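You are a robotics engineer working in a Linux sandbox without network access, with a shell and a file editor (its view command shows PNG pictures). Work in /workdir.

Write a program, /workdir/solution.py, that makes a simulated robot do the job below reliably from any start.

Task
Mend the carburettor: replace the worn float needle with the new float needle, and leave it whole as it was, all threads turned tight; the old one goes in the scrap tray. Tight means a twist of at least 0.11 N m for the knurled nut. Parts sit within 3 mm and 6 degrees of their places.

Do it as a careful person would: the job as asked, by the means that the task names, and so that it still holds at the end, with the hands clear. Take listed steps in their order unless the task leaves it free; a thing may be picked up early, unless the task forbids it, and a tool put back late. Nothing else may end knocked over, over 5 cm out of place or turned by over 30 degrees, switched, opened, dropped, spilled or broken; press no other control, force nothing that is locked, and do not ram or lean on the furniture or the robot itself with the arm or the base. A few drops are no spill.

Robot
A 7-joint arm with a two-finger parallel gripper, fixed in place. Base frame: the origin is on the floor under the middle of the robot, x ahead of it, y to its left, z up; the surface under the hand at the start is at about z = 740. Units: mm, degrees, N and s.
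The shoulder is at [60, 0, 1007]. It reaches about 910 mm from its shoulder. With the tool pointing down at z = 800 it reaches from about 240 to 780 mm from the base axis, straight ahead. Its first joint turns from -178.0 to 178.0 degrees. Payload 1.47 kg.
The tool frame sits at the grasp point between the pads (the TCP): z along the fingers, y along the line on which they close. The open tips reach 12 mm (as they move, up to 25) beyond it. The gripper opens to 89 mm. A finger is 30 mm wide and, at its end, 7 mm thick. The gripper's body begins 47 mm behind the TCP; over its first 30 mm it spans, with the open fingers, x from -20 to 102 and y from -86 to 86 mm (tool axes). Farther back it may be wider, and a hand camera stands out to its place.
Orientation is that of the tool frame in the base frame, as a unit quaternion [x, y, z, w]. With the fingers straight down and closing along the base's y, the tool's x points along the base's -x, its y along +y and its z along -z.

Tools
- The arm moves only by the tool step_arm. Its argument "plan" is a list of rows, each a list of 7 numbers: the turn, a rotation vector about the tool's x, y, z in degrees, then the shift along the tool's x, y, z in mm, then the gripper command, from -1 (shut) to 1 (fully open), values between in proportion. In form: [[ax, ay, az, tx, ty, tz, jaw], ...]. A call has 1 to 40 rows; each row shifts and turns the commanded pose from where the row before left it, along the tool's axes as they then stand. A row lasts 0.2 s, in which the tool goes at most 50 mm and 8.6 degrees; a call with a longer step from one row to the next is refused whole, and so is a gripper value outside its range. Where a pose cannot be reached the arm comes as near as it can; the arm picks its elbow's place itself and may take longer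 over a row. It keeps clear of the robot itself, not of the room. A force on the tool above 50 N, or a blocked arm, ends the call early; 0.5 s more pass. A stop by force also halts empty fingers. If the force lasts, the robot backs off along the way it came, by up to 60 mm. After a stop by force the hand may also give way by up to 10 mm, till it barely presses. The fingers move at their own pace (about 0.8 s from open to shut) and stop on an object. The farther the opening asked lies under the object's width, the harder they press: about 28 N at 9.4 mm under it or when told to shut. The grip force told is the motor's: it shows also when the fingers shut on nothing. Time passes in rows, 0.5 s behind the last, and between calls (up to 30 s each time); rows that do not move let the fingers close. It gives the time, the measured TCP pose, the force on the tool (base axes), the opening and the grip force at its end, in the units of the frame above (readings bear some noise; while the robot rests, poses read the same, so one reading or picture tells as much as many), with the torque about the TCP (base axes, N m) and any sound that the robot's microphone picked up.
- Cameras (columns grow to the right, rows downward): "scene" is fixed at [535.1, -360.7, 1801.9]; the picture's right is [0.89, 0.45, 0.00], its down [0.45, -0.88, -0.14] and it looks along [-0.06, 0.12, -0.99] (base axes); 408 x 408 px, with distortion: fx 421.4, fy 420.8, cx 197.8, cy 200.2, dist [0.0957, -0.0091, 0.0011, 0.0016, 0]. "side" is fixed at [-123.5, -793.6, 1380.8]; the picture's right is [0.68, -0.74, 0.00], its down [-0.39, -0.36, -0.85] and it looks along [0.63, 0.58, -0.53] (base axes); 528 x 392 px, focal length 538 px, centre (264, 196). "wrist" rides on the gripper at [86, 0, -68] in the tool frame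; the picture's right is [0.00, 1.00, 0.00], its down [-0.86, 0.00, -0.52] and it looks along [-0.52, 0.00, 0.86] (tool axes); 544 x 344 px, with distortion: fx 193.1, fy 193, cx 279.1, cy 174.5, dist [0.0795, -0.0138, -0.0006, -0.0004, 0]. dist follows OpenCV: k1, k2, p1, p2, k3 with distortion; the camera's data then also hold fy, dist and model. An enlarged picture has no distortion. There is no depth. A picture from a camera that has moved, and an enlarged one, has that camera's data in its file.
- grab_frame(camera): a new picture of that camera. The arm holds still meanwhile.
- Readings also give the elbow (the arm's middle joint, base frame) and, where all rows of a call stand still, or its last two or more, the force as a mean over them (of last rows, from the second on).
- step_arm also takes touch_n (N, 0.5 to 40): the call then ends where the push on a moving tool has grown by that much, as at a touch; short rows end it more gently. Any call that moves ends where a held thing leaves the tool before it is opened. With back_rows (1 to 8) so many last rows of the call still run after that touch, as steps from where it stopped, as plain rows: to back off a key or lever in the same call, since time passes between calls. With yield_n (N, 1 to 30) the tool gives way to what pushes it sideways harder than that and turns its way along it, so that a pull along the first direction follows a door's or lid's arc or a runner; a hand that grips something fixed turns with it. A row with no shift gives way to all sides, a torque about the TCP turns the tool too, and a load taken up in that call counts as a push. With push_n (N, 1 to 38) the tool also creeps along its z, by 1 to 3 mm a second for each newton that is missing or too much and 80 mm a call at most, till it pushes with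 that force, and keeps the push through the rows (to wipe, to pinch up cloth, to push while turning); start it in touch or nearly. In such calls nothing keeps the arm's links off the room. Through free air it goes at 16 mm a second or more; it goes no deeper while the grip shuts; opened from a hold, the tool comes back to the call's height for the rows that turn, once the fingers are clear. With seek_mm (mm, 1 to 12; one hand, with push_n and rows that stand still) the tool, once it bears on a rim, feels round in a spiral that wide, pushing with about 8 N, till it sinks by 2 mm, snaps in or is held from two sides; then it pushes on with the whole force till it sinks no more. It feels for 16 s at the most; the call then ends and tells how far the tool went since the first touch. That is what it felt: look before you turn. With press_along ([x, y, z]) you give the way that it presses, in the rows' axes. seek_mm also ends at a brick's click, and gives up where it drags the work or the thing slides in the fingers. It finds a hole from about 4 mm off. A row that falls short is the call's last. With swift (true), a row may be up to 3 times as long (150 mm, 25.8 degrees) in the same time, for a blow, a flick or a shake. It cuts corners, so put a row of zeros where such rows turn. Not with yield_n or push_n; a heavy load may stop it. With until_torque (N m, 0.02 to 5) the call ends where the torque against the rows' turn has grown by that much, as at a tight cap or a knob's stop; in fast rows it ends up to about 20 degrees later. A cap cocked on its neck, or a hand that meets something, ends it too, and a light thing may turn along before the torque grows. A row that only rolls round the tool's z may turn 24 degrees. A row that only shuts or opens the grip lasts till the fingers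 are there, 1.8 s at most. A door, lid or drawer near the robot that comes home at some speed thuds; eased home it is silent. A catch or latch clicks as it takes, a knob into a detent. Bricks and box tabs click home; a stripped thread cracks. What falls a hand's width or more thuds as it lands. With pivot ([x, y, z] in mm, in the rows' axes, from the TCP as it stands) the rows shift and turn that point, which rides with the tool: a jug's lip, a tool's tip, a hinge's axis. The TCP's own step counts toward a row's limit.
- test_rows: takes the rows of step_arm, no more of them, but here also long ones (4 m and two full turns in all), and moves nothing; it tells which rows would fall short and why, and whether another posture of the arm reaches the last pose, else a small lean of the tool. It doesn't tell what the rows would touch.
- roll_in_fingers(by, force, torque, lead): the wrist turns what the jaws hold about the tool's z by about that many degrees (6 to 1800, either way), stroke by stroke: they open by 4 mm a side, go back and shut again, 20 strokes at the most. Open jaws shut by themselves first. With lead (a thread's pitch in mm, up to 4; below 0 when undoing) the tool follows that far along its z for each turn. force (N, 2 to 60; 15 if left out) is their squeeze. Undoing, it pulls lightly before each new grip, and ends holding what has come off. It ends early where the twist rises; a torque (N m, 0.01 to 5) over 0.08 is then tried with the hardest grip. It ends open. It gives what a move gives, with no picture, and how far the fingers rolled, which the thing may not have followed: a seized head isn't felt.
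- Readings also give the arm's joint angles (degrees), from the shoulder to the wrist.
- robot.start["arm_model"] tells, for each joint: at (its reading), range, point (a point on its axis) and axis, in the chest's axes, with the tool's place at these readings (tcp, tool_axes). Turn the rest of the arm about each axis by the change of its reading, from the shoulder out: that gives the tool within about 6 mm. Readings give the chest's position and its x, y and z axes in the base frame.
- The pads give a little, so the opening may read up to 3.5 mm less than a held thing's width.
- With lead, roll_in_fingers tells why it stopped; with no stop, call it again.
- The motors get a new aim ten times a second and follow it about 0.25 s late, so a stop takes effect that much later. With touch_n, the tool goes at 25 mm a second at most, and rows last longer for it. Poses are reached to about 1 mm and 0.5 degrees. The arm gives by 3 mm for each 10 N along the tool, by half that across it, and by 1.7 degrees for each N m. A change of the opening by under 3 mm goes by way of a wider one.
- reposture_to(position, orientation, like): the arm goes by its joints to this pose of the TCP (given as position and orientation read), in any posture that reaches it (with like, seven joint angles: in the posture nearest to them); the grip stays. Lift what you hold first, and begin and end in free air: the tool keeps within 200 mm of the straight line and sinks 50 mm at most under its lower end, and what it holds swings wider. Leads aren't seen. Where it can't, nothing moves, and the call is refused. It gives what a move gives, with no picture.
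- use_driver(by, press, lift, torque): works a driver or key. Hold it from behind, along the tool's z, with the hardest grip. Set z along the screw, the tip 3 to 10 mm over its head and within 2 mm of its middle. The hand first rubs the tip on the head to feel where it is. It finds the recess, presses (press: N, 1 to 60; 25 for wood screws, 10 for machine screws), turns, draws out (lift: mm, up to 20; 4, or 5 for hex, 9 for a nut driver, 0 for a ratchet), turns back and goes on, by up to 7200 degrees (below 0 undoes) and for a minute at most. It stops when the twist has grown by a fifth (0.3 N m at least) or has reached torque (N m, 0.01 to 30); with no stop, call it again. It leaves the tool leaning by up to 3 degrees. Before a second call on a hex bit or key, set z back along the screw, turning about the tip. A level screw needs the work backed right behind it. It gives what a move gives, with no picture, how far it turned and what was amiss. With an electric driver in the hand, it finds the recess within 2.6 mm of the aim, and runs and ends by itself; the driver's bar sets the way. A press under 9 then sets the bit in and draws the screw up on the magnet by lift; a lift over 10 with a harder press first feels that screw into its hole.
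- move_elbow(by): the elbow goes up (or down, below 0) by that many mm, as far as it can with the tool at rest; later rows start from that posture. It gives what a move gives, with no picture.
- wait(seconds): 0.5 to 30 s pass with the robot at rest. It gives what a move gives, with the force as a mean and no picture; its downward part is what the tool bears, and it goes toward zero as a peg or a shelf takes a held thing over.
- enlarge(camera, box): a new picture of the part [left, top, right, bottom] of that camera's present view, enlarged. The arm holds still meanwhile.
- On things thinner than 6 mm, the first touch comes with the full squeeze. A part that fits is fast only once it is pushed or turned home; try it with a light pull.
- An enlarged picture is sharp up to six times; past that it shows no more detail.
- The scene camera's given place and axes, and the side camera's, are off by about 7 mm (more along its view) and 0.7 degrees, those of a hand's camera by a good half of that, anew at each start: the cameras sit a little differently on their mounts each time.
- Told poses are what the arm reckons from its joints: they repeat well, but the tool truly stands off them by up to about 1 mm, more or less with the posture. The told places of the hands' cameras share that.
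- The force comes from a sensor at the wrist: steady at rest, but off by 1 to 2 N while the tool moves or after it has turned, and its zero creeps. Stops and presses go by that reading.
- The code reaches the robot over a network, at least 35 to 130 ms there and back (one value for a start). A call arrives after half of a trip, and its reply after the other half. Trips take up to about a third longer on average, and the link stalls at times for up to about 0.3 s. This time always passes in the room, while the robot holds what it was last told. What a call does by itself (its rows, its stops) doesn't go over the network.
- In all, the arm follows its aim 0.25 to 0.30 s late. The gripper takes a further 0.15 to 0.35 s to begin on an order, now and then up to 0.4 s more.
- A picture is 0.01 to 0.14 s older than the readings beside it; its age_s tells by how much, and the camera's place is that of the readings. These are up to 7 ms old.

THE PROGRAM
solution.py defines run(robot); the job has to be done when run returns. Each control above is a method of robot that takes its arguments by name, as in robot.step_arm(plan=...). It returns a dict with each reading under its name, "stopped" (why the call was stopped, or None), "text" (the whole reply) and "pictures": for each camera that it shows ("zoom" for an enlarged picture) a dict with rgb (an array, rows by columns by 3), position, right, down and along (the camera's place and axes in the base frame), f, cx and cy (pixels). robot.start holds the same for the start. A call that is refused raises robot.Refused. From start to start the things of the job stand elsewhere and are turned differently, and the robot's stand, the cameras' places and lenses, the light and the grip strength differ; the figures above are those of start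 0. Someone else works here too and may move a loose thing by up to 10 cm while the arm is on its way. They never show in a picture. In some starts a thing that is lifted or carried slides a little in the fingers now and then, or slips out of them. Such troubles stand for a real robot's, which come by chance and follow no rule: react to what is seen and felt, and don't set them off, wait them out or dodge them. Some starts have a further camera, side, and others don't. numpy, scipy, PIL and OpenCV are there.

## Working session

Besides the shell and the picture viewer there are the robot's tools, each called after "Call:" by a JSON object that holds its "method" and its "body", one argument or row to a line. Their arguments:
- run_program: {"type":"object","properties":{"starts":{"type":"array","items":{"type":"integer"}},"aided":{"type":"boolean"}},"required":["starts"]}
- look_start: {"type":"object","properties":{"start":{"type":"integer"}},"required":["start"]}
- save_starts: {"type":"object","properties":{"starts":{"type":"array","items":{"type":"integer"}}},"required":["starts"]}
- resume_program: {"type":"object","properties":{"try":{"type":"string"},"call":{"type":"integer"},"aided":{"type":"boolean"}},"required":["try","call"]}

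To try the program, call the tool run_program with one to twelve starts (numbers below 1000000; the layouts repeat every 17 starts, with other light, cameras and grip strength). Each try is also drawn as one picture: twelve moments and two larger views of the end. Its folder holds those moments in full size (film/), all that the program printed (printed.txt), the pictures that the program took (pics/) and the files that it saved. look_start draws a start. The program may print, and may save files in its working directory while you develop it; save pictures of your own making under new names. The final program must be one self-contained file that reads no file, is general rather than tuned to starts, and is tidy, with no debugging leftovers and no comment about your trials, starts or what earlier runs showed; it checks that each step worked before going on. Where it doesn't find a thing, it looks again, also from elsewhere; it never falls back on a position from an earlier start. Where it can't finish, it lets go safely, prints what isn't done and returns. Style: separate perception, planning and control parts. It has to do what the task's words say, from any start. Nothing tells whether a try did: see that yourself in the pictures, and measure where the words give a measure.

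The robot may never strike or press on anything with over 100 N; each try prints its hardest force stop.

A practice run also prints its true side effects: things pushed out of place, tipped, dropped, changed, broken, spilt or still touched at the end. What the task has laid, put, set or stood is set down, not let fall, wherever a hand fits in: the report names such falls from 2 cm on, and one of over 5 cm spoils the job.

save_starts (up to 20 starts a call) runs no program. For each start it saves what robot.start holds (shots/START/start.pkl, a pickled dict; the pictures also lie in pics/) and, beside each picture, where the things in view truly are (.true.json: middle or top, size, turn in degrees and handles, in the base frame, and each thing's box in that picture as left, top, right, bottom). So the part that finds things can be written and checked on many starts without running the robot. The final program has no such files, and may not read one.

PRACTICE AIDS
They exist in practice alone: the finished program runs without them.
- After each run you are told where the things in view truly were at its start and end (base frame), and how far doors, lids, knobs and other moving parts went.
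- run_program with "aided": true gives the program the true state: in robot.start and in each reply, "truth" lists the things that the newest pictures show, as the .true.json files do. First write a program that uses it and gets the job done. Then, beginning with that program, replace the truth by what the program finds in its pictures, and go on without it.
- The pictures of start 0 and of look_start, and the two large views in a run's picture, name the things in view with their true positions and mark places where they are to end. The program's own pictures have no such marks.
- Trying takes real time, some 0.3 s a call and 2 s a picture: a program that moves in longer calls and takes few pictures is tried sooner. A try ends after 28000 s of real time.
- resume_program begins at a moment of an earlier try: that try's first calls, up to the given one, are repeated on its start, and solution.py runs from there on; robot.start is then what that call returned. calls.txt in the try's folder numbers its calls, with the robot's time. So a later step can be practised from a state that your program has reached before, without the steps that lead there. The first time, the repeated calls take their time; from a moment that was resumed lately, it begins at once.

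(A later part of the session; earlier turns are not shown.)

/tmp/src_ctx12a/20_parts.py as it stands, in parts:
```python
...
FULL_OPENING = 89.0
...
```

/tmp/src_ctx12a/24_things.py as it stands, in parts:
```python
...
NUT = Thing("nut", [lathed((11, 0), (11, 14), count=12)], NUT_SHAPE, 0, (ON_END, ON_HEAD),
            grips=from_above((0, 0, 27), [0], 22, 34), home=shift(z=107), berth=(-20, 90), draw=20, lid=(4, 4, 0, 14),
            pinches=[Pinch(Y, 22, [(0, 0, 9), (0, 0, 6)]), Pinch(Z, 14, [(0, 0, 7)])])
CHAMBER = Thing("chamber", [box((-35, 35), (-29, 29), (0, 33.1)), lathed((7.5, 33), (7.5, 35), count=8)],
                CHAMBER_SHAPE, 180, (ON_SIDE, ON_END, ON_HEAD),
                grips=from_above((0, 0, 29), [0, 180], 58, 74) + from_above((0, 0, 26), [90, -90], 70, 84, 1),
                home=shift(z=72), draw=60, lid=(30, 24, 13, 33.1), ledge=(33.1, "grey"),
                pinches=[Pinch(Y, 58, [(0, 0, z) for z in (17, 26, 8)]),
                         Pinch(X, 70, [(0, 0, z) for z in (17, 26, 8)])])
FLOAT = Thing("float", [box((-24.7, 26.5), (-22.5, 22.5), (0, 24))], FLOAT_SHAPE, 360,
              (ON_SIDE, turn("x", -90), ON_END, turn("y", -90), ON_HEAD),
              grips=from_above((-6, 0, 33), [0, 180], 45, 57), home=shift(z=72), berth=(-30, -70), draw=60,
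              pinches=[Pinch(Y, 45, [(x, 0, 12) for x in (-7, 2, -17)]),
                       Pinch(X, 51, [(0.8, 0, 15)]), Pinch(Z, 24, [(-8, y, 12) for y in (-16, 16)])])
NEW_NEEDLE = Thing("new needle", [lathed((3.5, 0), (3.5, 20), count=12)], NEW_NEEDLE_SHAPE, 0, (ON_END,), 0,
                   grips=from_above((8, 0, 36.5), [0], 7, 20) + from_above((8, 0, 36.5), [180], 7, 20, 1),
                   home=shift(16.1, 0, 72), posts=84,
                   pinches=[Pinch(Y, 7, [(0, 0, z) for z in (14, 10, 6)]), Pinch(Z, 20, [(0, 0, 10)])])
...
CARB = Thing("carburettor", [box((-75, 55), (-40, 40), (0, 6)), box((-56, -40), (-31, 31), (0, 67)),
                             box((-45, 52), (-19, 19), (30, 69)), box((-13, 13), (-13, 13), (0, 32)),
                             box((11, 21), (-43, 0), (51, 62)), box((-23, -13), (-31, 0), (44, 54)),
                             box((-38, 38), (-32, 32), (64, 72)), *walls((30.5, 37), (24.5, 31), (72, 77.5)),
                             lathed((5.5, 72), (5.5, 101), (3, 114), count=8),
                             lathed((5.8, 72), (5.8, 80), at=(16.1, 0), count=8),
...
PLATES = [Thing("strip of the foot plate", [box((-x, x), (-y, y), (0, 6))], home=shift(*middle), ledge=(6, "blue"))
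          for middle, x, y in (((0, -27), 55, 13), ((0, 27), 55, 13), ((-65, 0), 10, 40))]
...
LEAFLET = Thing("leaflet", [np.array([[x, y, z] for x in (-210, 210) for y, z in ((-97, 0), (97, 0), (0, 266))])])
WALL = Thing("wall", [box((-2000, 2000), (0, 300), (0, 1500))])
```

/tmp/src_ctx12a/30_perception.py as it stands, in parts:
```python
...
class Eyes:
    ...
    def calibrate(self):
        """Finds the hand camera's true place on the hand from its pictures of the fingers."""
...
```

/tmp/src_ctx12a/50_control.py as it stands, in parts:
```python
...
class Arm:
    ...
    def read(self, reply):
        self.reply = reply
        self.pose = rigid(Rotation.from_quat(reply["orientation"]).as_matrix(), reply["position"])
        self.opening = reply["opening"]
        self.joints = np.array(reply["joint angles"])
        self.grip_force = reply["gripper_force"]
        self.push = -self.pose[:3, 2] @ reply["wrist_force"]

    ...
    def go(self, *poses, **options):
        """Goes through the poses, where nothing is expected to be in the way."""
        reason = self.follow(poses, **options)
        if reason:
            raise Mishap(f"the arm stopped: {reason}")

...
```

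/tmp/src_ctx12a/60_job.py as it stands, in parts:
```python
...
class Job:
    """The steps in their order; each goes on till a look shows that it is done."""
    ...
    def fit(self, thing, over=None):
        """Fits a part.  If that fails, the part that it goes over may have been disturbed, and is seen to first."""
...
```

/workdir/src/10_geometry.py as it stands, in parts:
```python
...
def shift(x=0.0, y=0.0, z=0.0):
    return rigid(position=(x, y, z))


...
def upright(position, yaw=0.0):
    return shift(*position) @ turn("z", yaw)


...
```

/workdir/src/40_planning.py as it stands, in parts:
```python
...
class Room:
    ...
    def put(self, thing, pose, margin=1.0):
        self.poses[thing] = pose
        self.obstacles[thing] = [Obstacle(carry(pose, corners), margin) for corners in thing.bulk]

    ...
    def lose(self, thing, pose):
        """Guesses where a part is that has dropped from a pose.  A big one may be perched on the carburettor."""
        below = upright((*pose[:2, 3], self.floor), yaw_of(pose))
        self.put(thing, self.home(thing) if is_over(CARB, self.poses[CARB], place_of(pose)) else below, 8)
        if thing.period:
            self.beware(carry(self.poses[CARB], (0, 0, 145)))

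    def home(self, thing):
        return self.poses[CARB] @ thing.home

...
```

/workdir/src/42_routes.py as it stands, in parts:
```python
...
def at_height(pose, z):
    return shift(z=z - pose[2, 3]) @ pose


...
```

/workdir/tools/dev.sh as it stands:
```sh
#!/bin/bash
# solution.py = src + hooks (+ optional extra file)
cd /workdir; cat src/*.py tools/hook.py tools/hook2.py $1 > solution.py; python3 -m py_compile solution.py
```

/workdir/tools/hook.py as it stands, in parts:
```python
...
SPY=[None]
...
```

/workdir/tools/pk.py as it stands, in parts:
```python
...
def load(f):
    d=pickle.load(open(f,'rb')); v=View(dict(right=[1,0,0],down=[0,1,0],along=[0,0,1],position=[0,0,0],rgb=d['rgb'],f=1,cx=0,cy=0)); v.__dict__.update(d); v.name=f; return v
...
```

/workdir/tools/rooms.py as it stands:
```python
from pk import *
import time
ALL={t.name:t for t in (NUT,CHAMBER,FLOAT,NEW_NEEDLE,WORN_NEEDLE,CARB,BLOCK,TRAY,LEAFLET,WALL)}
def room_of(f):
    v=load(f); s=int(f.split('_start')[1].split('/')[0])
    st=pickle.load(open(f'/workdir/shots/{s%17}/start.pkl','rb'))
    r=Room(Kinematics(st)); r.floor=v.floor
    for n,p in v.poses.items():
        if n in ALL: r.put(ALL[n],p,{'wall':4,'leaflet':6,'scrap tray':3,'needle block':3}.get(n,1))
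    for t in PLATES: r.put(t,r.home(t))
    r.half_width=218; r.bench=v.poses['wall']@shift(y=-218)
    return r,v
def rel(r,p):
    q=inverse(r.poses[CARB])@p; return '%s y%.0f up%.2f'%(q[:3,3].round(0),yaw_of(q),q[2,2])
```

```bash
cd /workdir && for d in runs/053_start*; do echo == $d; grep -E "DROP|LANDED|propped" $d/said.txt | cut -c1-210 | awk '/propped/{ if(n++<3) print; next} {n=0; print}' | sed 's/ up1.00//; s/LANDED//; s/(array(//' | awk '/DROP/{printf "%s ",$0; next}{print}' | head -24; done
```

```text
== runs/053_start11
[129 t236] DROP chamber [-84.2  -4.3 120.9] y19 [136 t248]  chamber [-133.8,  -62. ,   28.3]), 90)
[140 t256] propped chamber true tilt 90 d032: 0.40 [-38.2 -17.3  43.3] y-113 up-0.49 err [ 60.  -94.5   6.4] props 0 plausible 1 | 0.38 [-44.4  14.3  20.6] y55 up0.37 err [  66.3 -102.1   -1.3] props 0 plausibl
[183 t331] DROP chamber [-58.7   1.  133.4] y11 [190 t342]  chamber [-455.9, -120.7,   16.3]), 180)
[212 t380] propped chamber true tilt 180 d065: 
[217 t392] propped chamber true tilt 180 d067: 
[222 t406] propped chamber true tilt 180 d069: 
[353 t663] DROP chamber [-59.4   2.6 118.6] y7 [361 t676]  chamber [-233.8,  -30.9,   16.3]), 180)
[422 t797] DROP chamber [-77.7 -21.8 117.2] y16 [430 t809]  chamber [-151.9, -112. ,   16.3]), 180)
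[434 t818] propped chamber true tilt 180 d157: 0.41 [-47.3   2.6  19.3] y88 up0.75 err [ 110.7 -115.4   16. ] props 0 plausible 0 | 0.41 [-63.2  -5.8  37.9] y64 up0.30 err [ 105.5 -105.2   26.9] props 0 plausib
[492 t929] DROP chamber [-60.6 -29.7 114.6] y16 [500 t941]  chamber [-256.8,  -96.9,   16.3]), 180)
[561 t1064] DROP chamber [-60.9  -0.7 127.9] y18 [569 t1076]  chamber [ 420.2,  -91.5, -723.7]), 180)
[592 t1110] propped chamber true tilt 180 d216: 
[596 t1123] propped chamber true tilt 180 d218: 
[601 t1132] propped chamber true tilt 180 d220: 
== runs/053_start293
[131 t232] DROP chamber [-67.9 -29.8 125.9] y6 [138 t243]  chamber [-235.9,  -38.3,   17.5]), 180)
[175 t312] propped chamber true tilt 90 d048: 0.35 [-297.2    4.    30.6] y-60 up0.36 err [-3.  10.5  7.4] props 0 plausible 1 | 0.32 [-307.7   -4.2   19.4] y-60 up0.99 err [-5.   8.9  7.2] props 0 plausible 1 
[215 t382] DROP chamber [-69.1   2.  127.9] y-17 [223 t395]  chamber [-170.9,  -36.4,   17.5]), 180)
[283 t511] DROP chamber [-71.3   6.3 121.4] y17 [291 t523]  chamber [-252.9,  -70.3,   17.5]), 0)
[320 t572] DROP chamber [-76.  -27.6 134.8] y9 [327 t583]  chamber [-198.9,  -72.4,   17.5]), 180)
[331 t591] propped chamber true tilt 180 d108: 0.40 [-188.6  -76.1   56. ] y-79 up-0.60 err [ 10.  -13.2  28. ] props 0 plausible 0 | 0.36 [-151.5  -57.2   40.6] y-90 up0.39 err [  9.5 -32.4  30. ] props 0 plau
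[387 t696] DROP chamber [-73.   -4.1 121.6] y-18 [394 t707]  chamber [-409.8,  -17.9,   17.5]), 180)
[417 t741] propped chamber true tilt 180 d144: 
[421 t750] propped chamber true tilt 180 d146: 
[429 t764] propped chamber true tilt 180 d148: 
[559 t1015] DROP chamber [-86.7  -7.9 114. ] y7 [567 t1027]  chamber [-338. ,  -94.1,   17.5]), 0)
[571 t1035] propped chamber true tilt 0 d214: 0.37 [-33.3 -34.8  48.8] y-114 up-0.39 err [  74.7 -310.9   24.5] props 0 plausible 1 | 0.34 [-32.5 -19.   11.8] y158 up0.93 err [  81.7 -308.1   10.5] props 1 plau
[596 t1073] DROP chamber [-85.4 -28.9 122.2] y14 [603 t1084]  chamber [-134.8,  -22.5,   17.5]), 180)
[635 t1141] propped chamber true tilt 90 d236: 0.35 [-323.6  -10.2   43.5] y120 up-0.38 err [-3.1  9.7  7.3] props 0 plausible 0 | 0.36 [-320.3  -11.    14.1] y120 up0.66 err [-5.   9.2 -3.9] props 0 plausible 
[654 t1163] propped chamber true tilt 90 d249: 0.44 [-283.6   10.9   32.4] y-60 up-0.18 err [ 1.5 -1.3 -0.2] props 0 plausible 1 | 0.34 [-309.9   -4.    13.8] y120 up0.84 err [-0.3  1.9 -0.9] props 0 plausible 
[658 t1175] propped chamber true tilt 90 d251: 
[743 t1352] DROP float [ -3. -50. 123.] y4 [751 t1364]  float [ -62.1, -166.6,   12.5]), 0)
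[757 t1377] propped float true tilt 0 d277: 
[806 t1477] DROP float [-14.2 -47.  124.6] y-0 [813 t1488]  float [  43.5, -341.9, -667.5]), 90)
[818 t1498] propped float true tilt 90 d297: 
[836 t1526] propped float true tilt 90 d310: 0.15 [ 4.9 93.9 31.7] y121 up-0.86  props 1 plausible 0 | 0.14 [-16.1  88.2  27.2] y126 up-0.45  props 0 plausible 0 | 0.13 [-38.2 123.7  26.3] y-30 up-0.90  props 0
[849 t1573] propped float true tilt 90 d316: 
== runs/053_start3
[135 t263] DROP chamber [-54.5   5.7 133.7] y16 [142 t273]  chamber [-196.1, -111. ,   28.9]), 90)
[218 t432] DROP chamber [-73.6 -10.1 120.1] y10 [226 t444]  chamber [-178.4,  -50.9,   16.9]), 0)
[255 t493] DROP chamber [-82.3  -8.4 121.4] y12 [262 t504]  chamber [-94.2, -14.9,  36.9]), 101)
[266 t512] propped chamber true tilt 101 d075: 0.50 [-111.8  -19.4   22.4] y85 up0.27 err [-5.1 -3.9 -9.8] props 0 plausible 0 | 0.34 [-85.4 -30.5  49.4] y-89 up-0.35 err [-12.2  -2.6   6.3] props 1 plausible 1
[284 t532] propped chamber true tilt 101 d088: 0.45 [-96.8 -22.4  29.2] y-92 up0.39 err [-18.    8.5  -1. ] props 0 plausible 1 | 0.39 [-80.9 -24.   31.7] y-95 up-0.30 err [ -7.5  -2.8 -10.5] props 0 plausible 
[309 t598] DROP chamber [-84.6  -9.  114. ] y-13 [317 t610]  chamber [-104.8,  -35.4,   17.9]), 175)
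[359 t706] DROP chamber [-57.9 -15.8 112.6] y19 [367 t717]  chamber [-252. , -117.3,   16.9]), 180)
[405 t789] propped chamber true tilt 90 d121: 0.35 [-294.7  -12.8   30.6] y-75 up0.35 err [-8.6  7.3  7.8] props 0 plausible 1 | 0.33 [-308.4  -16.3   19.5] y-74 up0.99 err [-9.2  6.3  7.8] props 0 plausible 1 
[445 t860] DROP chamber [-59.    5.8 132.3] y11 [453 t872]  chamber [-201.7,  -24.7,   16.9]), 180)
[514 t993] DROP chamber [-64.4   3.5 114. ] y20 [522 t1004]  chamber [-226.4,  -38.1,   16.9]), 180)
[702 t1333] DROP float [-49.3 -37.8 112.5] y6 [710 t1345]  float [  96.5, -305. , -714.1]), 90)
[733 t1393] propped float true tilt 90 d231: 0.15 [39.1 82.1 26.2] y167 up0.48  props 1 plausible 0 | 0.15 [78.7 83.5 30.3] y73 up-0.90  props 1 plausible 0 | 0.15 [31.4 67.5  4.3] y-163 up0.91  props 0 plausib
[751 t1445] propped float true tilt 90 d237: 
[759 t1459] propped float true tilt 90 d239: 
== runs/053_start5
[132 t230] DROP chamber [-62.7 -25.7 130.9] y8 [139 t241]  chamber [-277. ,  -19.6,   17. ]), 180)
[200 t359] DROP chamber [-87.   -3.  123.6] y-13 [208 t372]  chamber [-216.3, -169.8,   17. ]), 180)
[214 t381] propped chamber true tilt 180 d055: 0.43 [-25.2   6.3  27. ] y-109 up0.49 err [ 161.4 -188.9   18.7] props 0 plausible 0 | 0.42 [-23.3 -11.   18.6] y-117 up0.47 err [ 165.6 -178.6   10. ] props 0 pla
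[234 t413] propped chamber true tilt 180 d068: 0.57 [-217.5 -172.9    2.5] y73 up0.99 err [-0.5  0.3  2.8] props 0 plausible 0 | 0.50 [-223.3 -165.9    1.7] y72 up0.93 err [2.1 0.7 1. ] props 0 plausible 0 | 0.
[238 t421] propped chamber true tilt 180 d070: 0.64 [-216.7 -170.     2.6] y72 err [-0.2  0.2  3.1] props 0 plausible 0 | 0.54 [-214.9 -162.8    7.1] y-109 up0.96 err [ 2.2 -0.6  7. ] props 0 plausible 0
[299 t532] DROP chamber [-87.6 -14.2 117.8] y5 [307 t544]  chamber [-149.2, -110.9,   17. ]), 180)
[311 t551] propped chamber true tilt 180 d093: 0.44 [-63.3 -14.3  33.7] y135 up0.36 err [ 101.6 -101.2   23.1] props 0 plausible 0 | 0.40 [-40.4  -1.   12.5] y-38 up0.84 err [ 105.2 -116.5   10.3] props 0 plaus
[378 t682] propped chamber true tilt 0 d115: 
[408 t723] DROP chamber [-80.4 -20.  131.2] y20 [415 t734]  chamber [ -94.3, -161. ,   17. ]), 180)
[421 t744] propped chamber true tilt 180 d132: 0.45 [-42.5  -2.9  18.8] y167 up0.76 err [162.5 -62.   15.1] props 0 plausible 0 | 0.44 [-28.4  12.2  36.1] y-49 up0.58 err [159.8 -61.1  29.3] props 0 plausible 0
[485 t885] DROP chamber [-62.2  -4.  128.9] y-19 [492 t895]  chamber [-218.2, -103.8,   17. ]), 0)
[544 t998] DROP chamber [-67.6 -32.1 119.3] y-9 [551 t1008]  chamber [-235.8,   37.3,   27. ]), 18)
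[578 t1045] propped chamber true tilt 18 d188: 
[586 t1057] propped chamber true tilt 18 d190: 
[590 t1067] propped chamber true tilt 18 d192: 0.64 [-230.7   37.8   10.6] y-170 up0.96 err [-0.5 -0.1  0.4] props 1 plausible 1 | 0.42 [-237.7   46.6   23.7] y7 up0.66 err [-3.8  1.1  8.3] props 1 plausible 1 
[597 t1084] DROP chamber [-63.9  -9.4 117.1] y-18 [604 t1094]  chamber [-181. ,  -18.8,   25. ]), 166)
[630 t1131] propped chamber true tilt 166 d209: 
[636 t1141] propped chamber true tilt 166 d211: 
[641 t1152] propped chamber true tilt 166 d213: 0.63 [-181.4  -23.8   41.2] y136 up-0.97 err [-0.6  0.3 -0.7] props 1 plausible 1 | 0.59 [-181.4  -15.7    6.6] y-44 up0.98 err [-0.1  1.5 -1.3] props 1 plausible
[725 t1323] DROP float [ -7.6 -44.3 123.9] y2 [732 t1334]  float [ 115. ,  -16.5, -728. ]), 0)
[737 t1342] propped float true tilt 0 d233: 
[755 t1370] propped float true tilt 0 d246: 0.20 [-24.  127.1  15.4] y-64 up0.47  props 1 plausible 0 | 0.19 [-41.3  78.6  31. ] y41 up-0.86  props 1 plausible 0 | 0.19 [ -5.  119.8  31.5] y-124 up-0.86  props 
[771 t1422] propped float true tilt 0 d252: 
== runs/053_start6
[127 t238] DROP chamber [-68.1  -3.4 128.8] y-14 [134 t249]  chamber [-215.3,  -79.7,   16. ]), 0)
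[163 t303] DROP chamber [-79.3 -16.  121.5] y-17 [170 t314]  chamber [-177.2, -130.7,   16. ]), 180)
[174 t323] propped chamber true tilt 180 d049: 0.48 [-59.8  -2.3  24.1] y90 up0.31 err [185.4  -3.7  13.5] props 0 plausible 0 | 0.45 [-49.4   0.4  14.3] y90 up0.74 err [190.7  -6.1  11.3] props 1 plausible 0 |
[234 t438] DROP chamber [-75.8 -24.9 116.4] y-15 [241 t450]  chamber [-220.2,  -60.6,   16. ]), 180)
[245 t458] propped chamber true tilt 180 d072: 0.40 [-22.4   3.9  20.3] y-27 up0.46 err [171.1 -99.3  12.3] props 0 plausible 0 | 0.39 [-66.8 -10.3  34.5] y130 up0.32 err [157.9 -81.9  24.1] props 0 plausible 0
[303 t572] DROP chamber [-55.8  -1.5 123.9] y-7 [310 t583]  chamber [-191.6,  117.5,   16. ]), 180)
[376 t716] DROP chamber [-61.7 -20.5 118.8] y2 [385 t730]  chamber [-338.9,   -3.9,   16. ]), 0)
[421 t792] DROP chamber [-85.3  13.1 122.2] y-14 [429 t805]  chamber [-124. ,  -38.2,   16. ]), 180)
[484 t930] DROP chamber [-59.  -24.2 128.3] y4 [492 t943]  chamber [-232.8,   12.9,   16. ]), 180)
[611 t1166] DROP float [-28.1 -54.3 117.6] y-10 [620 t1181]  float [-18.7, -74.5,  11. ]), 0)
[649 t1259] DROP float [-14.2 -39.4 125.8] y-6 [657 t1271]  float [-529.8, -400.2, -729. ]), 180)
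[679 t1310] propped float true tilt 180 d203: 0.16 [-27.3 116.9  28.1] y4 up-0.42  props 1 plausible 0 | 0.15 [-31.4  90.3  33.1] y13 up-0.88  props 1 plausible 0 | 0.15 [-16.9  79.1  30.4] y49 up0.42  props 1 
[691 t1356] propped float true tilt 180 d209: 
[695 t1366] propped float true tilt 180 d211: 
== runs/053_start7
[143 t270] DROP chamber [-72.4 -31.4 135.5] y-16 [150 t281]  chamber [ -78.2, -156.1,   18.1]), 180)
[213 t413] DROP chamber [-82.6 -26.2 117.3] y-6 [220 t424]  chamber [-174.1, -107.5,   30.1]), 90)
[224 t432] propped chamber true tilt 90 d055: 0.40 [-20.2   8.8  35.1] y-132 up0.24 err [174.2 -24.5   9.2] props 0 plausible 0 | 0.38 [-20.6  -1.6  13.7] y-21 up0.88 err [176.1 -36.1  -1. ] props 0 plausible 0
[264 t503] DROP chamber [-65.1 -24.5 131.9] y-3 [271 t515]  chamber [-209.7,  -28.8,   18.1]), 180)
[332 t636] DROP chamber [-84.4  -7.4 120. ] y1 [340 t648]  chamber [-128.3,   -4.5,   18.1]), 180)
[387 t755] DROP chamber [-70.4 -31.3 120.9] y0 [395 t767]  chamber [ -49.2,  -29. , -709.9]), 90)
[419 t805] propped chamber true tilt 90 d123: 
[423 t813] propped chamber true tilt 90 d125: 
[428 t824] propped chamber true tilt 90 d127: 
== runs/053_start8
[138 t254] DROP chamber [-87.9 -26.9 115.9] y3 [145 t265]  chamber [-108.5,  -33.1,   22.6]), 167)
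[149 t273] propped chamber true tilt 167 d032: 0.60 [-112.3  -33.9    7.7] y9 up0.97 err [ 0.1 -0.3  2.1] props 1 plausible 0 | 0.52 [-106.1  -31.6   36.6] y9 up-0.92 err [-3.8 -3.4 -2. ] props 0 plausible 1 | 
[158 t294] propped chamber true tilt 167 d034: 0.63 [-104.   -32.5   39.3] y9 up-0.97 err [ 0.2 -0.1 -0.3] props 1 plausible 1 | 0.57 [-112.1  -29.1    7.9] y9 up0.96 err [1.6 0.8 2.2] props 1 plausible 0 | 0.5
[212 t420] DROP chamber [-61.2  -0.1 129.8] y12 [221 t432]  chamber [-256.3, -165.2,   28.6]), 90)
[245 t469] propped chamber true tilt 90 d060: 
[249 t479] propped chamber true tilt 90 d062: 0.46 [-254.7 -161.    22.7] y-23 up0.37 err [-10.8  -4.4   0.6] props 0 plausible 1 | 0.40 [-246.  -157.5   38.7] y-38 up0.25 err [-2.7 -8.6 14.6] props 0 plausible
[271 t526] DROP chamber [-64.7   3.  121.6] y-7 [278 t537]  chamber [-213.1,  -58.5,   16.6]), 0)
[307 t586] DROP chamber [-67.3 -27.2 124.1] y-7 [314 t597]  chamber [-254.9,  -66.2,   16.6]), 180)
[374 t718] DROP chamber [-69.  -21.8 125.7] y20 [382 t729]  chamber [-227.3,  -82.5,   34.6]), 90)
[431 t817] DROP chamber [-70.9  -2.2 129.1] y-14 [438 t828]  chamber [-244.2,  -13.2,   16.6]), 0)
[470 t880] DROP chamber [-62.1   4.8 134.8] y-11 [477 t890]  chamber [-352.4,  102.1,   16.6]), 180)
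[585 t1094] DROP float [ -0.6 -52.4 117.6] y17 [594 t1106]  float [-171.4,  -79. ,   11.6]), 0)
[598 t1112] propped float true tilt 0 d181: 
[623 t1156] DROP float [-49.4 -50.6 116.1] y3 [631 t1168]  float [-172.1,  -78.3,   11.6]), 180)
[635 t1176] propped float true tilt 180 d198: 0.23 [ 34.7 -36.3  36.9] y10 up-0.71 err [ 171.  -110.5   16.2] props 1 plausible 0
[686 t1284] propped float true tilt 90 d218: 0.40 [-376.9   -5.8   20.5] y106 up0.18 err [ 2.2 -1.9  1. ] props 0 plausible 1 | 0.28 [-378.    -7.8   28.1] y113 up-0.45 err [-0.5 -0.7  1.1] props 0 plausible 1 
[708 t1342] DROP float [ -0.8 -54.6 127.7] y-12 [716 t1354]  float [ 160.9, -106. ,   11.6]), 0)
[720 t1362] propped float true tilt 0 d225: 
[750 t1408] DROP float [  5.5 -44.4 112.4] y-7 [757 t1419]  float [ 28. , -89. ,  21.6]), 90)
[761 t1427] propped float true tilt 90 d242: 0.43 [ 18.2 -85.8  21.7] y73 up0.60 err [-3.3 -0.   7.7] props 0 plausible 1 | 0.29 [ 17.  -85.1  30.9] y38 up0.47 err [-0.8  0.5 14.5] props 0 plausible 1 | 0.32 [ 
[769 t1447] propped float true tilt 90 d243: 0.23 [ -55.4 -126.    40.5] y-52 up-0.55 err [21.  22.2 12.9] props 0 plausible 0 | 0.24 [ -53.8 -137.5   30.8] y1 up-0.49 err [13.7 11.9  4.2] props 0 plausible 0 |
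[788 t1476] propped float true tilt 90 d256: 0.17 [-162.7  -66.4    9.7] y64 up0.81 err [-13.5 149.   -2.7] props 1 plausible 0 | 0.15 [-164.3  -65.2   21.9] y59 up0.59 err [-11.4 151.6   6.7] props 1 plausible
== runs/053_start9
[139 t259] DROP chamber [-82.9 -16.2 130.5] y-12 [146 t271]  chamber [-48. , -81.2,  17.4]), 0)
[150 t279] propped chamber true tilt 0 d032: 0.60 [-46.8 -80.8   0.5] y-96 err [ 0.5 -0.5  0.6] props 1 plausible 1 | 0.44 [-49.9 -95.4  37. ] y88 up0.58 err [-0.1 -0.5 29.8] props 0 plausible 1 | 0.59 [
[188 t370] DROP chamber [-60.2 -14.4 120.8] y-11 [195 t380]  chamber [-300.9,  -23.6,   35.4]), 90)
[244 t476] DROP chamber [-74.4  -8.7 124.5] y-3 [251 t487]  chamber [ 109. , -468.6, -722.6]), 180)
[274 t523] propped chamber true tilt 180 d076: 
[278 t534] propped chamber true tilt 180 d078: 
[282 t552] propped chamber true tilt 180 d080: 
```

```bash
cd /workdir && cat tools/slips.py; cat tools/berths.py | head -30; python3 tools/slips.py 2>&1 | tail -60 | cut -c1-170
```

```text
import sys; sys.path.insert(0,'/workdir/tools')
from rooms import *
import re
for run in sorted(glob.glob('/workdir/runs/0[1234]*_start*')):
    try: L=open(run+'/log.txt').read().split('\n')
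    except OSError: continue
    if len(sys.argv)>1 and not any(a in run for a in sys.argv[1:]): continue
    C=None
    for i,l in enumerate(L):
        if 'left the tool' in l and not l.startswith('   #'):
            if C is None:
                C=load(sorted(glob.glob(run+'/d*.pkl'))[-1]).poses['carburettor']
            P=lambda l:carry(inverse(C),np.array(re.search(r' p\[(.*?)\]',l).group(1).split(),float))
            prev=[k for k in L[:i] if not k.startswith('   #')][-1]
            what=[k for k in L[:i] if re.search(r'# (take|undo)',k)][-1]
            name=re.search(r'take (.*?) yaw',what).group(1) if 'take' in what else 'nut*'
            nxt=[k for k in L[i:] if re.search(r'# (recognise|confirm) '+name.strip('*')+r' 0\.[4-9]',k)]
            res=re.search(r'\[.*?\] y\S+ up\S+',nxt[0]).group(0) if nxt else 'LOST'
            print(run[14:],name,'from',P(prev).round(0),'at',P(l).round(0),re.search(r'row \d+',l).group(0),re.search(r' n\d+',l).group(0),'->',res)
import sys; sys.path.insert(0,'/workdir/tools')
from rooms import *
def layouts():
    F={}
    for run in sorted(glob.glob('/workdir/runs/02[569]_start*')+glob.glob('/workdir/runs/03[23]_start*')):
        s=int(run.split('start')[1]); fs=sorted(glob.glob(run+'/d*_inspect_nut.pkl'))
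        if fs: F[s%17]=fs[0]
    return F
def laid(f):
    r,v=room_of(f)
    for th in (NUT,CHAMBER,FLOAT):
        m=next_move(r,th,r.home(th),0); r.put(th,m.goal)
    return r,v
if __name__=='__main__':
    for L,f in sorted(layouts().items()):
        r,v=laid(f); c=lambda p:carry(inverse(r.poses[CARB]),p)[:2].round().astype(int)
        print(L,'sh',c(SHOULDER),*['%s%s'%(t.name[:4],c(place_of(r.poses[t]))) for t in (TRAY,LEAFLET,NEW_NEEDLE,NUT,CHAMBER,FLOAT)])
018_start4 float from [ 24.   1. 111.] at [ 24.   3. 115.] row 1  n1 -> LOST
022_start3 new needle from [ 35. -98.  66.] at [ 24.   0. 149.] row 15  n17 -> [ 63.1 -40.8   3.6] y6 up0.00
022_start3 chamber from [ 43. -26.  97.] at [ 47. -19. 132.] row 3  n18 -> [284.  -93.2  35.1] y73 up0.00
022_start3 new needle from [-23.   7. 173.] at [  35. -100.   98.] row 13  n15 -> [  92.3 -146.9    3.5] y139 up0.00
022_start6 float from [-34. 116.  63.] at [-25.  73. 154.] row 10  n15 -> [-29.1 119.   -0.4] y46 up1.00
022_start6 float from [-33. 114.  63.] at [-21.  64. 155.] row 11  n16 -> [-27.6 119.3  -0.5] y47 up1.00
023_start10 new needle from [-99.  62.  55.] at [-98.  62. 158.] row 16  n40 -> [-107.7   75.     3.9] y-49 up0.00
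023_start12 chamber from [-165.  -73.   59.] at [-139.  -64.  152.] row 9  n16 -> [-163.2  -74.6   -0.1] y162 up1.00
024_start16 nut* from [  1.  -1. 169.] at [ -30. -122.   76.] row 12  n14 -> [ -24.8 -124.8    0.2] y43 up1.00
024_start16 nut from [ -30. -122.   58.] at [ -29. -118.   81.] row 3  n28 -> [ -29.7 -121.6    0.2] y48 up1.00
024_start16 nut from [  5.  -1. 191.] at [ -28. -122.  131.] row 11  n15 -> LOST
024_start2 new needle from [ 60. -97.  66.] at [ 61. -94. 102.] row 3  n24 -> [  59.7 -105.9    0.2] y90 up1.00
024_start3 nut* from [ -0.   0. 168.] at [  0.   0. 168.] row 1  n14 -> [ -0.1   0.2 112.7] y-0 up1.00
024_start3 nut from [ -30. -120.   57.] at [ -30. -119.  171.] row 8  n31 -> [ -30.5 -135.2    0.1] y45 up1.00
025_start101 nut from [ -30. -120.   56.] at [ -29. -116.  170.] row 9  n31 -> [ -30.5 -136.5   -0.3] y42 up1.00
026_start108 chamber from [-164.  -75.   59.] at [-165.  -73.   73.] row 3  n16 -> [-165.8  -67.5    0. ] y134 up1.00
026_start110 float from [ -7.   0. 156.] at [-291. -109.   63.] row 20  n20 -> [-285.6 -103.    -0.1] y45 up1.00
026_start114 chamber from [ -0.  -0. 151.] at [-165.  -75.   71.] row 14  n16 -> [-107.6  -21.5   34.5] y-32 up-1.00
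026_start116 new needle from [-108.    3.   56.] at [-108.    3.  154.] row 25  n40 -> [-115.1  -30.9    4.1] y76 up0.00
029_start116 nut* from [ -0.  -1. 168.] at [  30. -121.  169.] row 8  n14 -> [  9.  -80.1   0.6] y43 up1.00
029_start116 nut from [ -44. -135.   58.] at [-19. -58. 170.] row 13  n18 -> LOST
029_start120 nut* from [ -0.   1. 169.] at [  7. -27. 169.] row 3  n14 -> [-0.3 50.  10.8] y88 up0.00
029_start120 new needle from [-32. -98.  66.] at [ 18. -11. 151.] row 19  n25 -> [  0.  -41.2   3.2] y-106 up0.00
029_start121 new needle from [ 59. -99.  68.] at [ 41. -45. 150.] row 13  n23 -> [ 58.2 -82.3   0.3] y89 up1.00
029_start121 chamber from [-29. 134.  60.] at [-29. 134. 150.] row 7  n14 -> [-17.8 130.    0. ] y149 up1.00
029_start121 chamber from [-31. 135.  59.] at [-30. 136.  62.] row 2  n14 -> [-29.3 135.2   0.2] y149 up1.00
031_start133 new needle from [ -9. -10. 132.] at [ -9.  -9. 163.] row 3  n3 -> LOST
031_start133 new needle from [-10. -10. 132.] at [-11. -10. 161.] row 3  n3 -> LOST
031_start133 new needle from [-10. -10. 132.] at [-13.  -8. 162.] row 3  n3 -> LOST
031_start133 new needle from [-10.  -9. 132.] at [-11.  -8. 165.] row 3  n3 -> LOST
031_start133 new needle from [-12. -13. 143.] at [-13. -14. 160.] row 4  n5 -> LOST
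031_start133 new needle from [ -9. -11. 133.] at [ -9.  -9. 165.] row 3  n3 -> LOST
031_start133 new needle from [-11. -11. 138.] at [-12.  -8. 169.] row 5  n5 -> LOST
031_start133 new needle from [-11. -11. 138.] at [-11.  -9. 165.] row 5  n5 -> LOST
031_start135 nut from [-135. -104.   57.] at [-134. -104.   58.] row 1  n15 -> [-134.1 -104.6   -0.2] y43 up1.00
031_start135 nut from [-134. -105.   56.] at [-134. -103.   59.] row 1  n20 -> [-132.7 -104.6   -0.2] y43 up1.00
031_start136 chamber from [-257.  -73.   65.] at [-190.  -76.  102.] row 8  n39 -> [-317.2  -71.5   28.9] y-96 up0.00
031_start136 nut from [-245.    8.   58.] at [-245.    8.   58.] row 2  n17 -> [-249.8   -5.9   14.4] y-97 up-1.00
031_start137 nut from [-150.  -31.   57.] at [-152.  -28.   87.] row 3  n15 -> [-150.4  -31.6   -0. ] y47 up1.00
Traceback (most recent call last):
  File "/workdir/tools/slips.py", line 15, in <module>
    what=[k for k in L[:i] if re.search(r'# (take|undo)',k)][-1]
         ~~~~~~~~~~~~~~~~~~~~~~~~~~~~~~~~~~~~~~~~~~~~~~~~~~~^^^^
IndexError: list index out of range
```

```bash
cd /workdir && sed -i "s#runs/0\[1234\]\*_start#runs/0[1-9]*_start#; s#what=\[k for k in L\[:i\] if re.search(r'\# (take|undo)',k)\]\[-1\]#what=(['\# undo']+[k for k in L[:i] if re.search(r'\# (take|undo)',k)])[-1]#" tools/slips.py && python3 tools/slips.py /036_ /037_ /038_ /039_ /040_ /043_ /044_ /046_ /049_ /051_ > /tmp/sl.txt; awk '{print $2}' /tmp/sl.txt | sort | uniq -c; grep -E " float | chamber " /tmp/sl.txt | sed 's/  */ /g; s/_start/ /' | sort -k3,3 | cut -c1-130
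```

```text
     18 chamber
     10 float
      7 new
      8 nut
      9 nut*
037 179 chamber from [-316. -29. 59.] at [-238. -22. 150.] row 11 n20 -> [-452.5 60. 34.8] y-24 up-1.00
037 183 chamber from [-240. -76. 59.] at [-238. -74. 152.] row 8 n18 -> [-207.7 -164.8 35.5] y89 up0.00
037 183 chamber from [-375. -91. 59.] at [-375. -91. 151.] row 7 n22 -> [-388. -116.1 0.4] y-157 up1.00
038 187 chamber from [ 0. 0. 151.] at [-300. -14. 59.] row 20 n20 -> [-299.6 -25. -0.4] y150 up1.00
038 196 chamber from [-315. -28. 59.] at [-316. -27. 60.] row 1 n20 -> [-315.4 -28.2 0.1] y150 up1.00
038 202 chamber from [-345. 16. 60.] at [-199. 9. 152.] row 13 n21 -> [-470.4 36.7 34.8] y-10 up-1.00
038 202 chamber from [-346. 17. 60.] at [-346. 17. 60.] row 1 n21 -> [-345.9 16.6 0.3] y90 up1.00
039 197 chamber from [-240. -75. 59.] at [-240. -75. 152.] row 7 n18 -> [-236.6 -81.7 -0.3] y8 up1.00
039 200 chamber from [-242. -76. 59.] at [-226. -70. 151.] row 8 n18 -> [-256.9 -163.8 -0.1] y64 up1.00
039 200 chamber from [-257. -163. 59.] at [-34. -22. 151.] row 17 n20 -> [-139.3 -8.6 0. ] y-158 up1.00
040 214 chamber from [ -7. -17. 132.] at [ -5. -9. 131.] row 8 n19 -> LOST
040 214 chamber from [ 0. -1. 161.] at [ -0. -1. 161.] row 1 n17 -> LOST
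040 214 chamber from [-19. -8. 106.] at [-18. -5. 153.] row 3 n25 -> LOST
046 250 chamber from [-104. -145. 60.] at [-29. -39. 157.] row 8 n13 -> [-3.3 -0.1 71.9] y-0 up1.00
046 255 chamber from [-253. 45. 27.] at [-253. 44. 54.] row 6 n6 -> LOST
046 256 chamber from [-225. -74. 59.] at [-77. -25. 147.] row 8 n14 -> [-156.2 -20.9 -0. ] y160 up1.00
051 281 chamber from [-315. -29. 59.] at [-164. -15. 121.] row 7 n17 -> [-248.8 -18.9 -0.3] y160 up1.00
051 282 chamber from [-300. 31. 61.] at [-144. 16. 128.] row 8 n17 -> [-262.3 45.6 0.4] y143 up1.00
039 197 float from [ 8. -120. 63.] at [ -6. -2. 156.] row 13 n14 -> [ 64.2 -88. 24.7] y1 up0.00
039 208 float from [-247. -101. 63.] at [-246. -100. 155.] row 7 n18 -> [-236.5 -104.5 -0.2] y-26 up1.00
043 231 float from [ -21. -120. 64.] at [ -21. -120. 64.] row 1 n1 -> [ 4.8 -120.4 0. ] y-5 up1.00
046 249 float from [ -20. -117. 62.] at [ -20. -117. 62.] row 1 n1 -> [ -25.8 -140.4 -0.3] y-29 up1.00
046 255 float from [ 25. -117. 63.] at [ 4. -39. 166.] row 8 n12 -> [ 23.1 -94.3 -0.5] y-22 up1.00
049 257 float from [-200. -88. 63.] at [-63. -26. 159.] row 9 n14 -> [-143.7 -66.6 -0.3] y-22 up1.00
049 265 float from [-276. -76. 63.] at [-70. -18. 164.] row 11 n16 -> [-140. -39.5 0.9] y0 up1.00
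049 271 float from [ -34. -124. 62.] at [-14. -38. 165.] row 10 n13 -> [-10.1 -65.4 24.1] y57 up0.00
051 274 float from [-200. -86. 63.] at [-52. -21. 165.] row 11 n14 -> [-100.6 -45.9 0.4] y-20 up1.00
051 282 float from [-277. -74. 64.] at [-153. -41. 124.] row 7 n16 -> [-266.9 -73.5 0.6] y1 up1.00
```

```bash
cd /workdir && cat > /tmp/a.py <<'E'
import glob,re,numpy as np
rows=[]
for d in sorted(glob.glob('/workdir/runs/053_start*')):
    for l in open(d+'/said.txt'):
        m=re.match(r'\[(\d+).*?propped (\w+) true tilt (\S+) (d\d+): (.*)',l)
        if not m: continue
        for f in m.group(5).split(' | '):
            q=re.match(r'([\d.]+) (\[.*?\]) y\S+( up\S+)? ?(err \[(.*?)\])? ?props (\d) plausible (\d)',f)
            if q and q.group(6)=='1' and q.group(7)=='1' and float(q.group(1))>0.3:
                e=np.linalg.norm(np.array(q.group(5).split(),float)) if q.group(5) else -1
                rows.append((m.group(2),float(q.group(1)),round(e),m.group(3),q.group(3),q.group(2),d[-6:],m.group(4)))
for r in sorted(rows): print(*r)
E
python3 /tmp/a.py; grep -A14 -E "LANDED.*(101|175|18|166|167)\)" runs/053_start*/said.txt | grep -vE "propped|spot|note_loose|recover" | sed 's/runs.053_start//; s/.said.txt//' | cut -c1-150 | head -60
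```

```text
chamber 0.34 14 101  up-0.35 [-85.4 -30.5  49.4] start3 d075
chamber 0.41 7 18  up0.95 [-240.7   36.6   17.4] start5 d192
chamber 0.42 9 18  up0.66 [-237.7   46.6   23.7] start5 d192
chamber 0.6 1 0  up1.00 [-46.8 -80.8   0.5] start9 d032
chamber 0.63 0 167  up-0.97 [-104.   -32.5   39.3] start8 d034
chamber 0.63 1 166  up-0.97 [-181.4  -23.8   41.2] start5 d213
chamber 0.64 1 18  up0.96 [-230.7   37.8   10.6] start5 d192
3:[262 t504] LANDED chamber (array([-94.2, -14.9,  36.9]), 101)
3-[266 t512] recognise chamber 0.47 [-116.   -13.8   35. ] y-3 up0.00 err [-2.9  3.2 -2. ] true tilt 101 next 0.47/0 d075
3-[284 t532] recognise chamber 0.42 [-82.1 -15.4  35.1] y178 up0.00 err [-3.7  4.  -1.8] true tilt 101 next 0.42/0 d088
3-[289 t549] take chamber yaw 177 tilt -20 roll -0 op 58.0
3-[293 t561] slide_in_hand chamber 0.45 shift [-7.2  0.  -2.4] d090
3-[295 t565] lower chamber [-315.     0.     0.2] y-135 up1.00 yaw 45 tilt 70 roll -0 short 5.6
3-[301 t576] recognise chamber 0.62 [-311.9    3.5    0. ] y45 up1.00 err [-0.1 -0.2  0.6] true tilt 0 next 0.50/-1 d091
3-[306 t589] take chamber yaw -135 tilt 0 roll -0 op 58.0
3-[308 t597] slide_in_hand chamber 0.49 shift [-0.2 -0.   9. ] d093
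3-[309 t598] DROP chamber [-84.6  -9.  114. ] y-13 up1.00
3:[317 t610] LANDED chamber (array([-104.8,  -35.4,   17.9]), 175)
3-[321 t619] recognise chamber 0.59 [-105.8  -36.2    0.1] y-173 up1.00 err [-1.3  0.2 -0.3] true tilt 175 next 0.58/-1 d095
3-[326 t636] take chamber yaw -83 tilt -40 roll -0 op 70.8
3-[328 t642] slide_in_hand chamber 0.63 shift [-0.4  0.   3. ] d097
3-[331 t648] lower chamber [-177.4  -62.6   29.2] y45 up0.00 yaw -45 tilt 50 roll -0 short 0.2
3-[337 t658] recognise chamber 0.61 [-176.4  -64.5   28.9] y45 up0.00 err [-0.2 -0.5 -0. ] true tilt 90 next 0.60/0 d098
3-[342 t671] take chamber yaw -45 tilt -20 roll -0 op 70.0
3-[344 t675] slide_in_hand chamber 0.48 shift [-0.4 -0.   0.4] d100
3-[346 t680] lower chamber [-165.   -75.     0.2] y75 up1.00 yaw -15 tilt 70 roll -0 short 0.4
3-[352 t691] recognise chamber 0.64 [-164.5  -76.    -0. ] y75 up1.00 err [0.1 0.4 0.5] true tilt 0 next 0.52/-1 d101
3-[357 t702] take chamber yaw 75 tilt 0 roll -0 op 58.0
3-[359 t706] slide_in_hand chamber 0.51 shift [ 0.9 -0.   0.6] d103
3-[359 t706] DROP chamber [-57.9 -15.8 112.6] y19 up1.00
3-[367 t717] LANDED chamber (array([-252. , -117.3,   16.9]), 180)
--
5:[551 t1008] LANDED chamber (array([-235.8,   37.3,   27. ]), 18)
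5-[556 t1016] confirm chamber 0.47 [ 1.   1.5 68.8] y0 up1.00 err [ -35.1 -236.8   59.4] d175
5-[556 t1016] askew chamber 0.59 [ 1.8  8.1 72.2] y25 up0.71 err [ -27.  -225.6   57.8] plausible [0, 0, 0] d175
5-[578 t1045] recognise chamber 0.27 [ 204.7 -200.5   35. ] y90 up0.00 err [-219.2 -441.     8. ] true tilt 18 next 0.26/0 d188
5-[586 t1057] recognise chamber 0.26 [ 183.9 -201.1   35. ] y93 up0.00 err [-219.9 -419.4    8. ] true tilt 18 next 0.26/0 d190
5-[590 t1067] recognise chamber 0.44 [-239.    37.2    0.1] y-167 up1.00 err [-0.1  3.2 -9.4] true tilt 18 next 0.39/0 d192
5-[595 t1081] take chamber yaw -170 tilt -17 roll -0 op 58.0
5-[597 t1084] slide_in_hand chamber 0.55 shift [ 0.7 -0.   1.6] d194
5-[597 t1084] DROP chamber [-63.9  -9.4 117.1] y-18 up1.00
5:[604 t1094] LANDED chamber (array([-181. ,  -18.8,   25. ]), 166)
5-[608 t1102] confirm chamber 0.44 [-3.2  0.  72.1] y0 up1.00 err [  19.2 -177.4   64.7] d196
5-[608 t1102] askew chamber 0.61 [-0.9 -5.7 63.6] y0 up1.00 err [  14.7 -179.4   56.1] plausible [0, 0, 0] d196
5-[630 t1131] recognise chamber 0.25 [ 205.1 -200.3   35. ] y87 up0.00 err [-163.1 -387.4   10. ] true tilt 166 next 0.24/0 d209
5-[636 t1141] recognise chamber 0.26 [ 183.5 -157.8   35. ] y-90 up0.00 err [-155.6 -364.7   10. ] true tilt 166 next 0.25/0 d211
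5-[641 t1152] recognise chamber 0.50 [-186.2  -21.7   -0.1] y140 up1.00 err [-2.8  5.2 -7.6] true tilt 166 next 0.47/-1 d213
5-[646 t1169] take chamber yaw 46 tilt 0 roll 10 op 69.9
5-[649 t1174] slide_in_hand chamber 0.62 shift [-1.8 -0.   1.1] d215
5-[651 t1179] lower chamber [-390.2  126.3   29. ] y120 up0.00 yaw 30 tilt 79 roll -0 short 0.5
5-[659 t1192] recognise chamber 0.61 [-361.7  143.5   28.7] y-60 up0.00 err [-0.9  2.2 -0.2] true tilt 90 next 0.60/0 d216
--
8:[145 t265] LANDED chamber (array([-108.5,  -33.1,   22.6]), 167)
8-[149 t273] recognise chamber 0.48 [-111.9  -35.2   35. ] y12 up-1.00 err [-4.   0.9 -5.1] true tilt 167 next 0.48/1 d032
8-[152 t285] RAISE in take Mishap('the fingers met something on their way to the chamber')
8-[158 t294] recognise chamber 0.50 [-107.7  -34.3    0. ] y-169 up1.00 err [-0.3 -1.5 -5. ] true tilt 167 next 0.49/-1 d034
8-[163 t319] take chamber yaw -172 tilt 0 roll -0 op 58.0
8-[165 t322] slide_in_hand chamber 0.57 shift [-0.5  0.   1.3] d036
8-[167 t326] lower chamber [-255.   -75.    34.9] y-135 up-1.00 yaw -135 tilt -14 roll -0 short 0.0
8-[173 t335] recognise chamber 0.63 [-254.6  -75.2   34.5] y-135 up-1.00 err [-0.2 -0.5  0.4] true tilt 180 next 0.61/1 d037
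8-[178 t348] take chamber yaw 135 tilt -20 roll -0 op 70.0
8-[181 t354] slide_in_hand chamber 0.66 shift [-0.5 -0.   1.5] d039
8-[183 t359] lower chamber [-267.4  -87.4   28.9] y135 up0.00 yaw 45 tilt 70 roll 0 short -0.6
8-[189 t370] recognise chamber 0.59 [-243.1  -64.8   28.8] y-46 up0.00 err [-2.2 -0.1  0.3] true tilt 90 next 0.59/0 d040
```

Call:
{"method": "save_starts", "body": {
  "starts": [293]
}}

```text
shots/293: start.pkl, pics/000_scene.true.json, pics/000_wrist.true.json, pics/000_side.true.json
```

```bash
cd /workdir && cat > tools/res293.py <<'E'

def _steps(job):
    def setup():
        arm,room=job.arm,job.room
        arm.read(SPY[0].wait(seconds=0.5)); arm.aim=arm.pose; arm.jaw=2*arm.opening/FULL_OPENING-1
        arm.go(at_height(arm.aim,980)); job.eyes.calibrate()
        C=upright((455,-85,740),-90); room.bench=C@shift(y=19); room.half_width=218
        room.put(WALL,C@shift(y=237),4); room.put(CARB,C)
        for t in (*PLATES,FLOAT,NEW_NEEDLE): room.put(t,room.home(t))
        room.put(LEAFLET,C@shift(305,138),6); room.put(NUT,upright((560,-69,740)))
        room.lose(CHAMBER,room.home(CHAMBER))
    return [('setup',setup),('ch',lambda:job.fit(CHAMBER,FLOAT)),('nut',job.screw_on_nut)]
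Job.steps=_steps
_run2=run
def run(robot):
    class R:
        start=_pk.load(open('/workdir/shots/293/start.pkl','rb')); Refused=robot.Refused
        def __getattr__(s,n): return getattr(robot,n)
    _run2(R())
E
tools/dev.sh tools/res293.py; sed -n 278,284p runs/052_start293/calls.txt
```

```text
278 525.5 s step_arm
279 527.3 s step_arm
280 530.4 s step_arm
281 531.2 s step_arm
282 532.4 s step_arm
283 534.7 s step_arm
284 534.8 s enlarge
```

Call:
{"method": "resume_program", "body": {
  "try": "052_start293",
  "call": 283,
  "aided": true
}}

```text
start 293: the program ran to its end; ended at 1019 s after 243 calls; force stops 0; side effects: none; picture: runs/055_start293/film.png
truly, at the start (base frame, mm): new float needle middle [414.0, -184.0, 743.0], turned -89.0 degrees; float chamber middle [455.0, -85.0, 829.0], turned -90.0 degrees; knurled nut middle [455.0, -85.0, 854.0], turned -90.0 degrees; carb scrap top [425.0, -285.0, 744.0], turned -90.0 degrees; needle block middle [505.0, 85.0, 750.0], turned -90.0 degrees
truly, at the end (base frame, mm): new float needle middle [455.0, -101.0, 822.0], turned -44.0 degrees; float chamber middle [455.0, -85.0, 829.0], turned 90.0 degrees; knurled nut middle [455.0, -85.0, 854.0], turned -116.0 degrees; worn float needle middle [428.0, -285.0, 754.0], turned -120.0 degrees; carb scrap top [425.0, -285.0, 744.0], turned -90.0 degrees; needle block middle [505.0, 85.0, 750.0], turned -90.0 degrees; scrap tray middle [425.0, -285.0, 752.0], turned -90.0 degrees; carburettor leaflet middle [591.0, -412.0, 873.0], turned -89.0 degrees
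[243 t1019] END cpu 50 j3max 94 j7max 157
```

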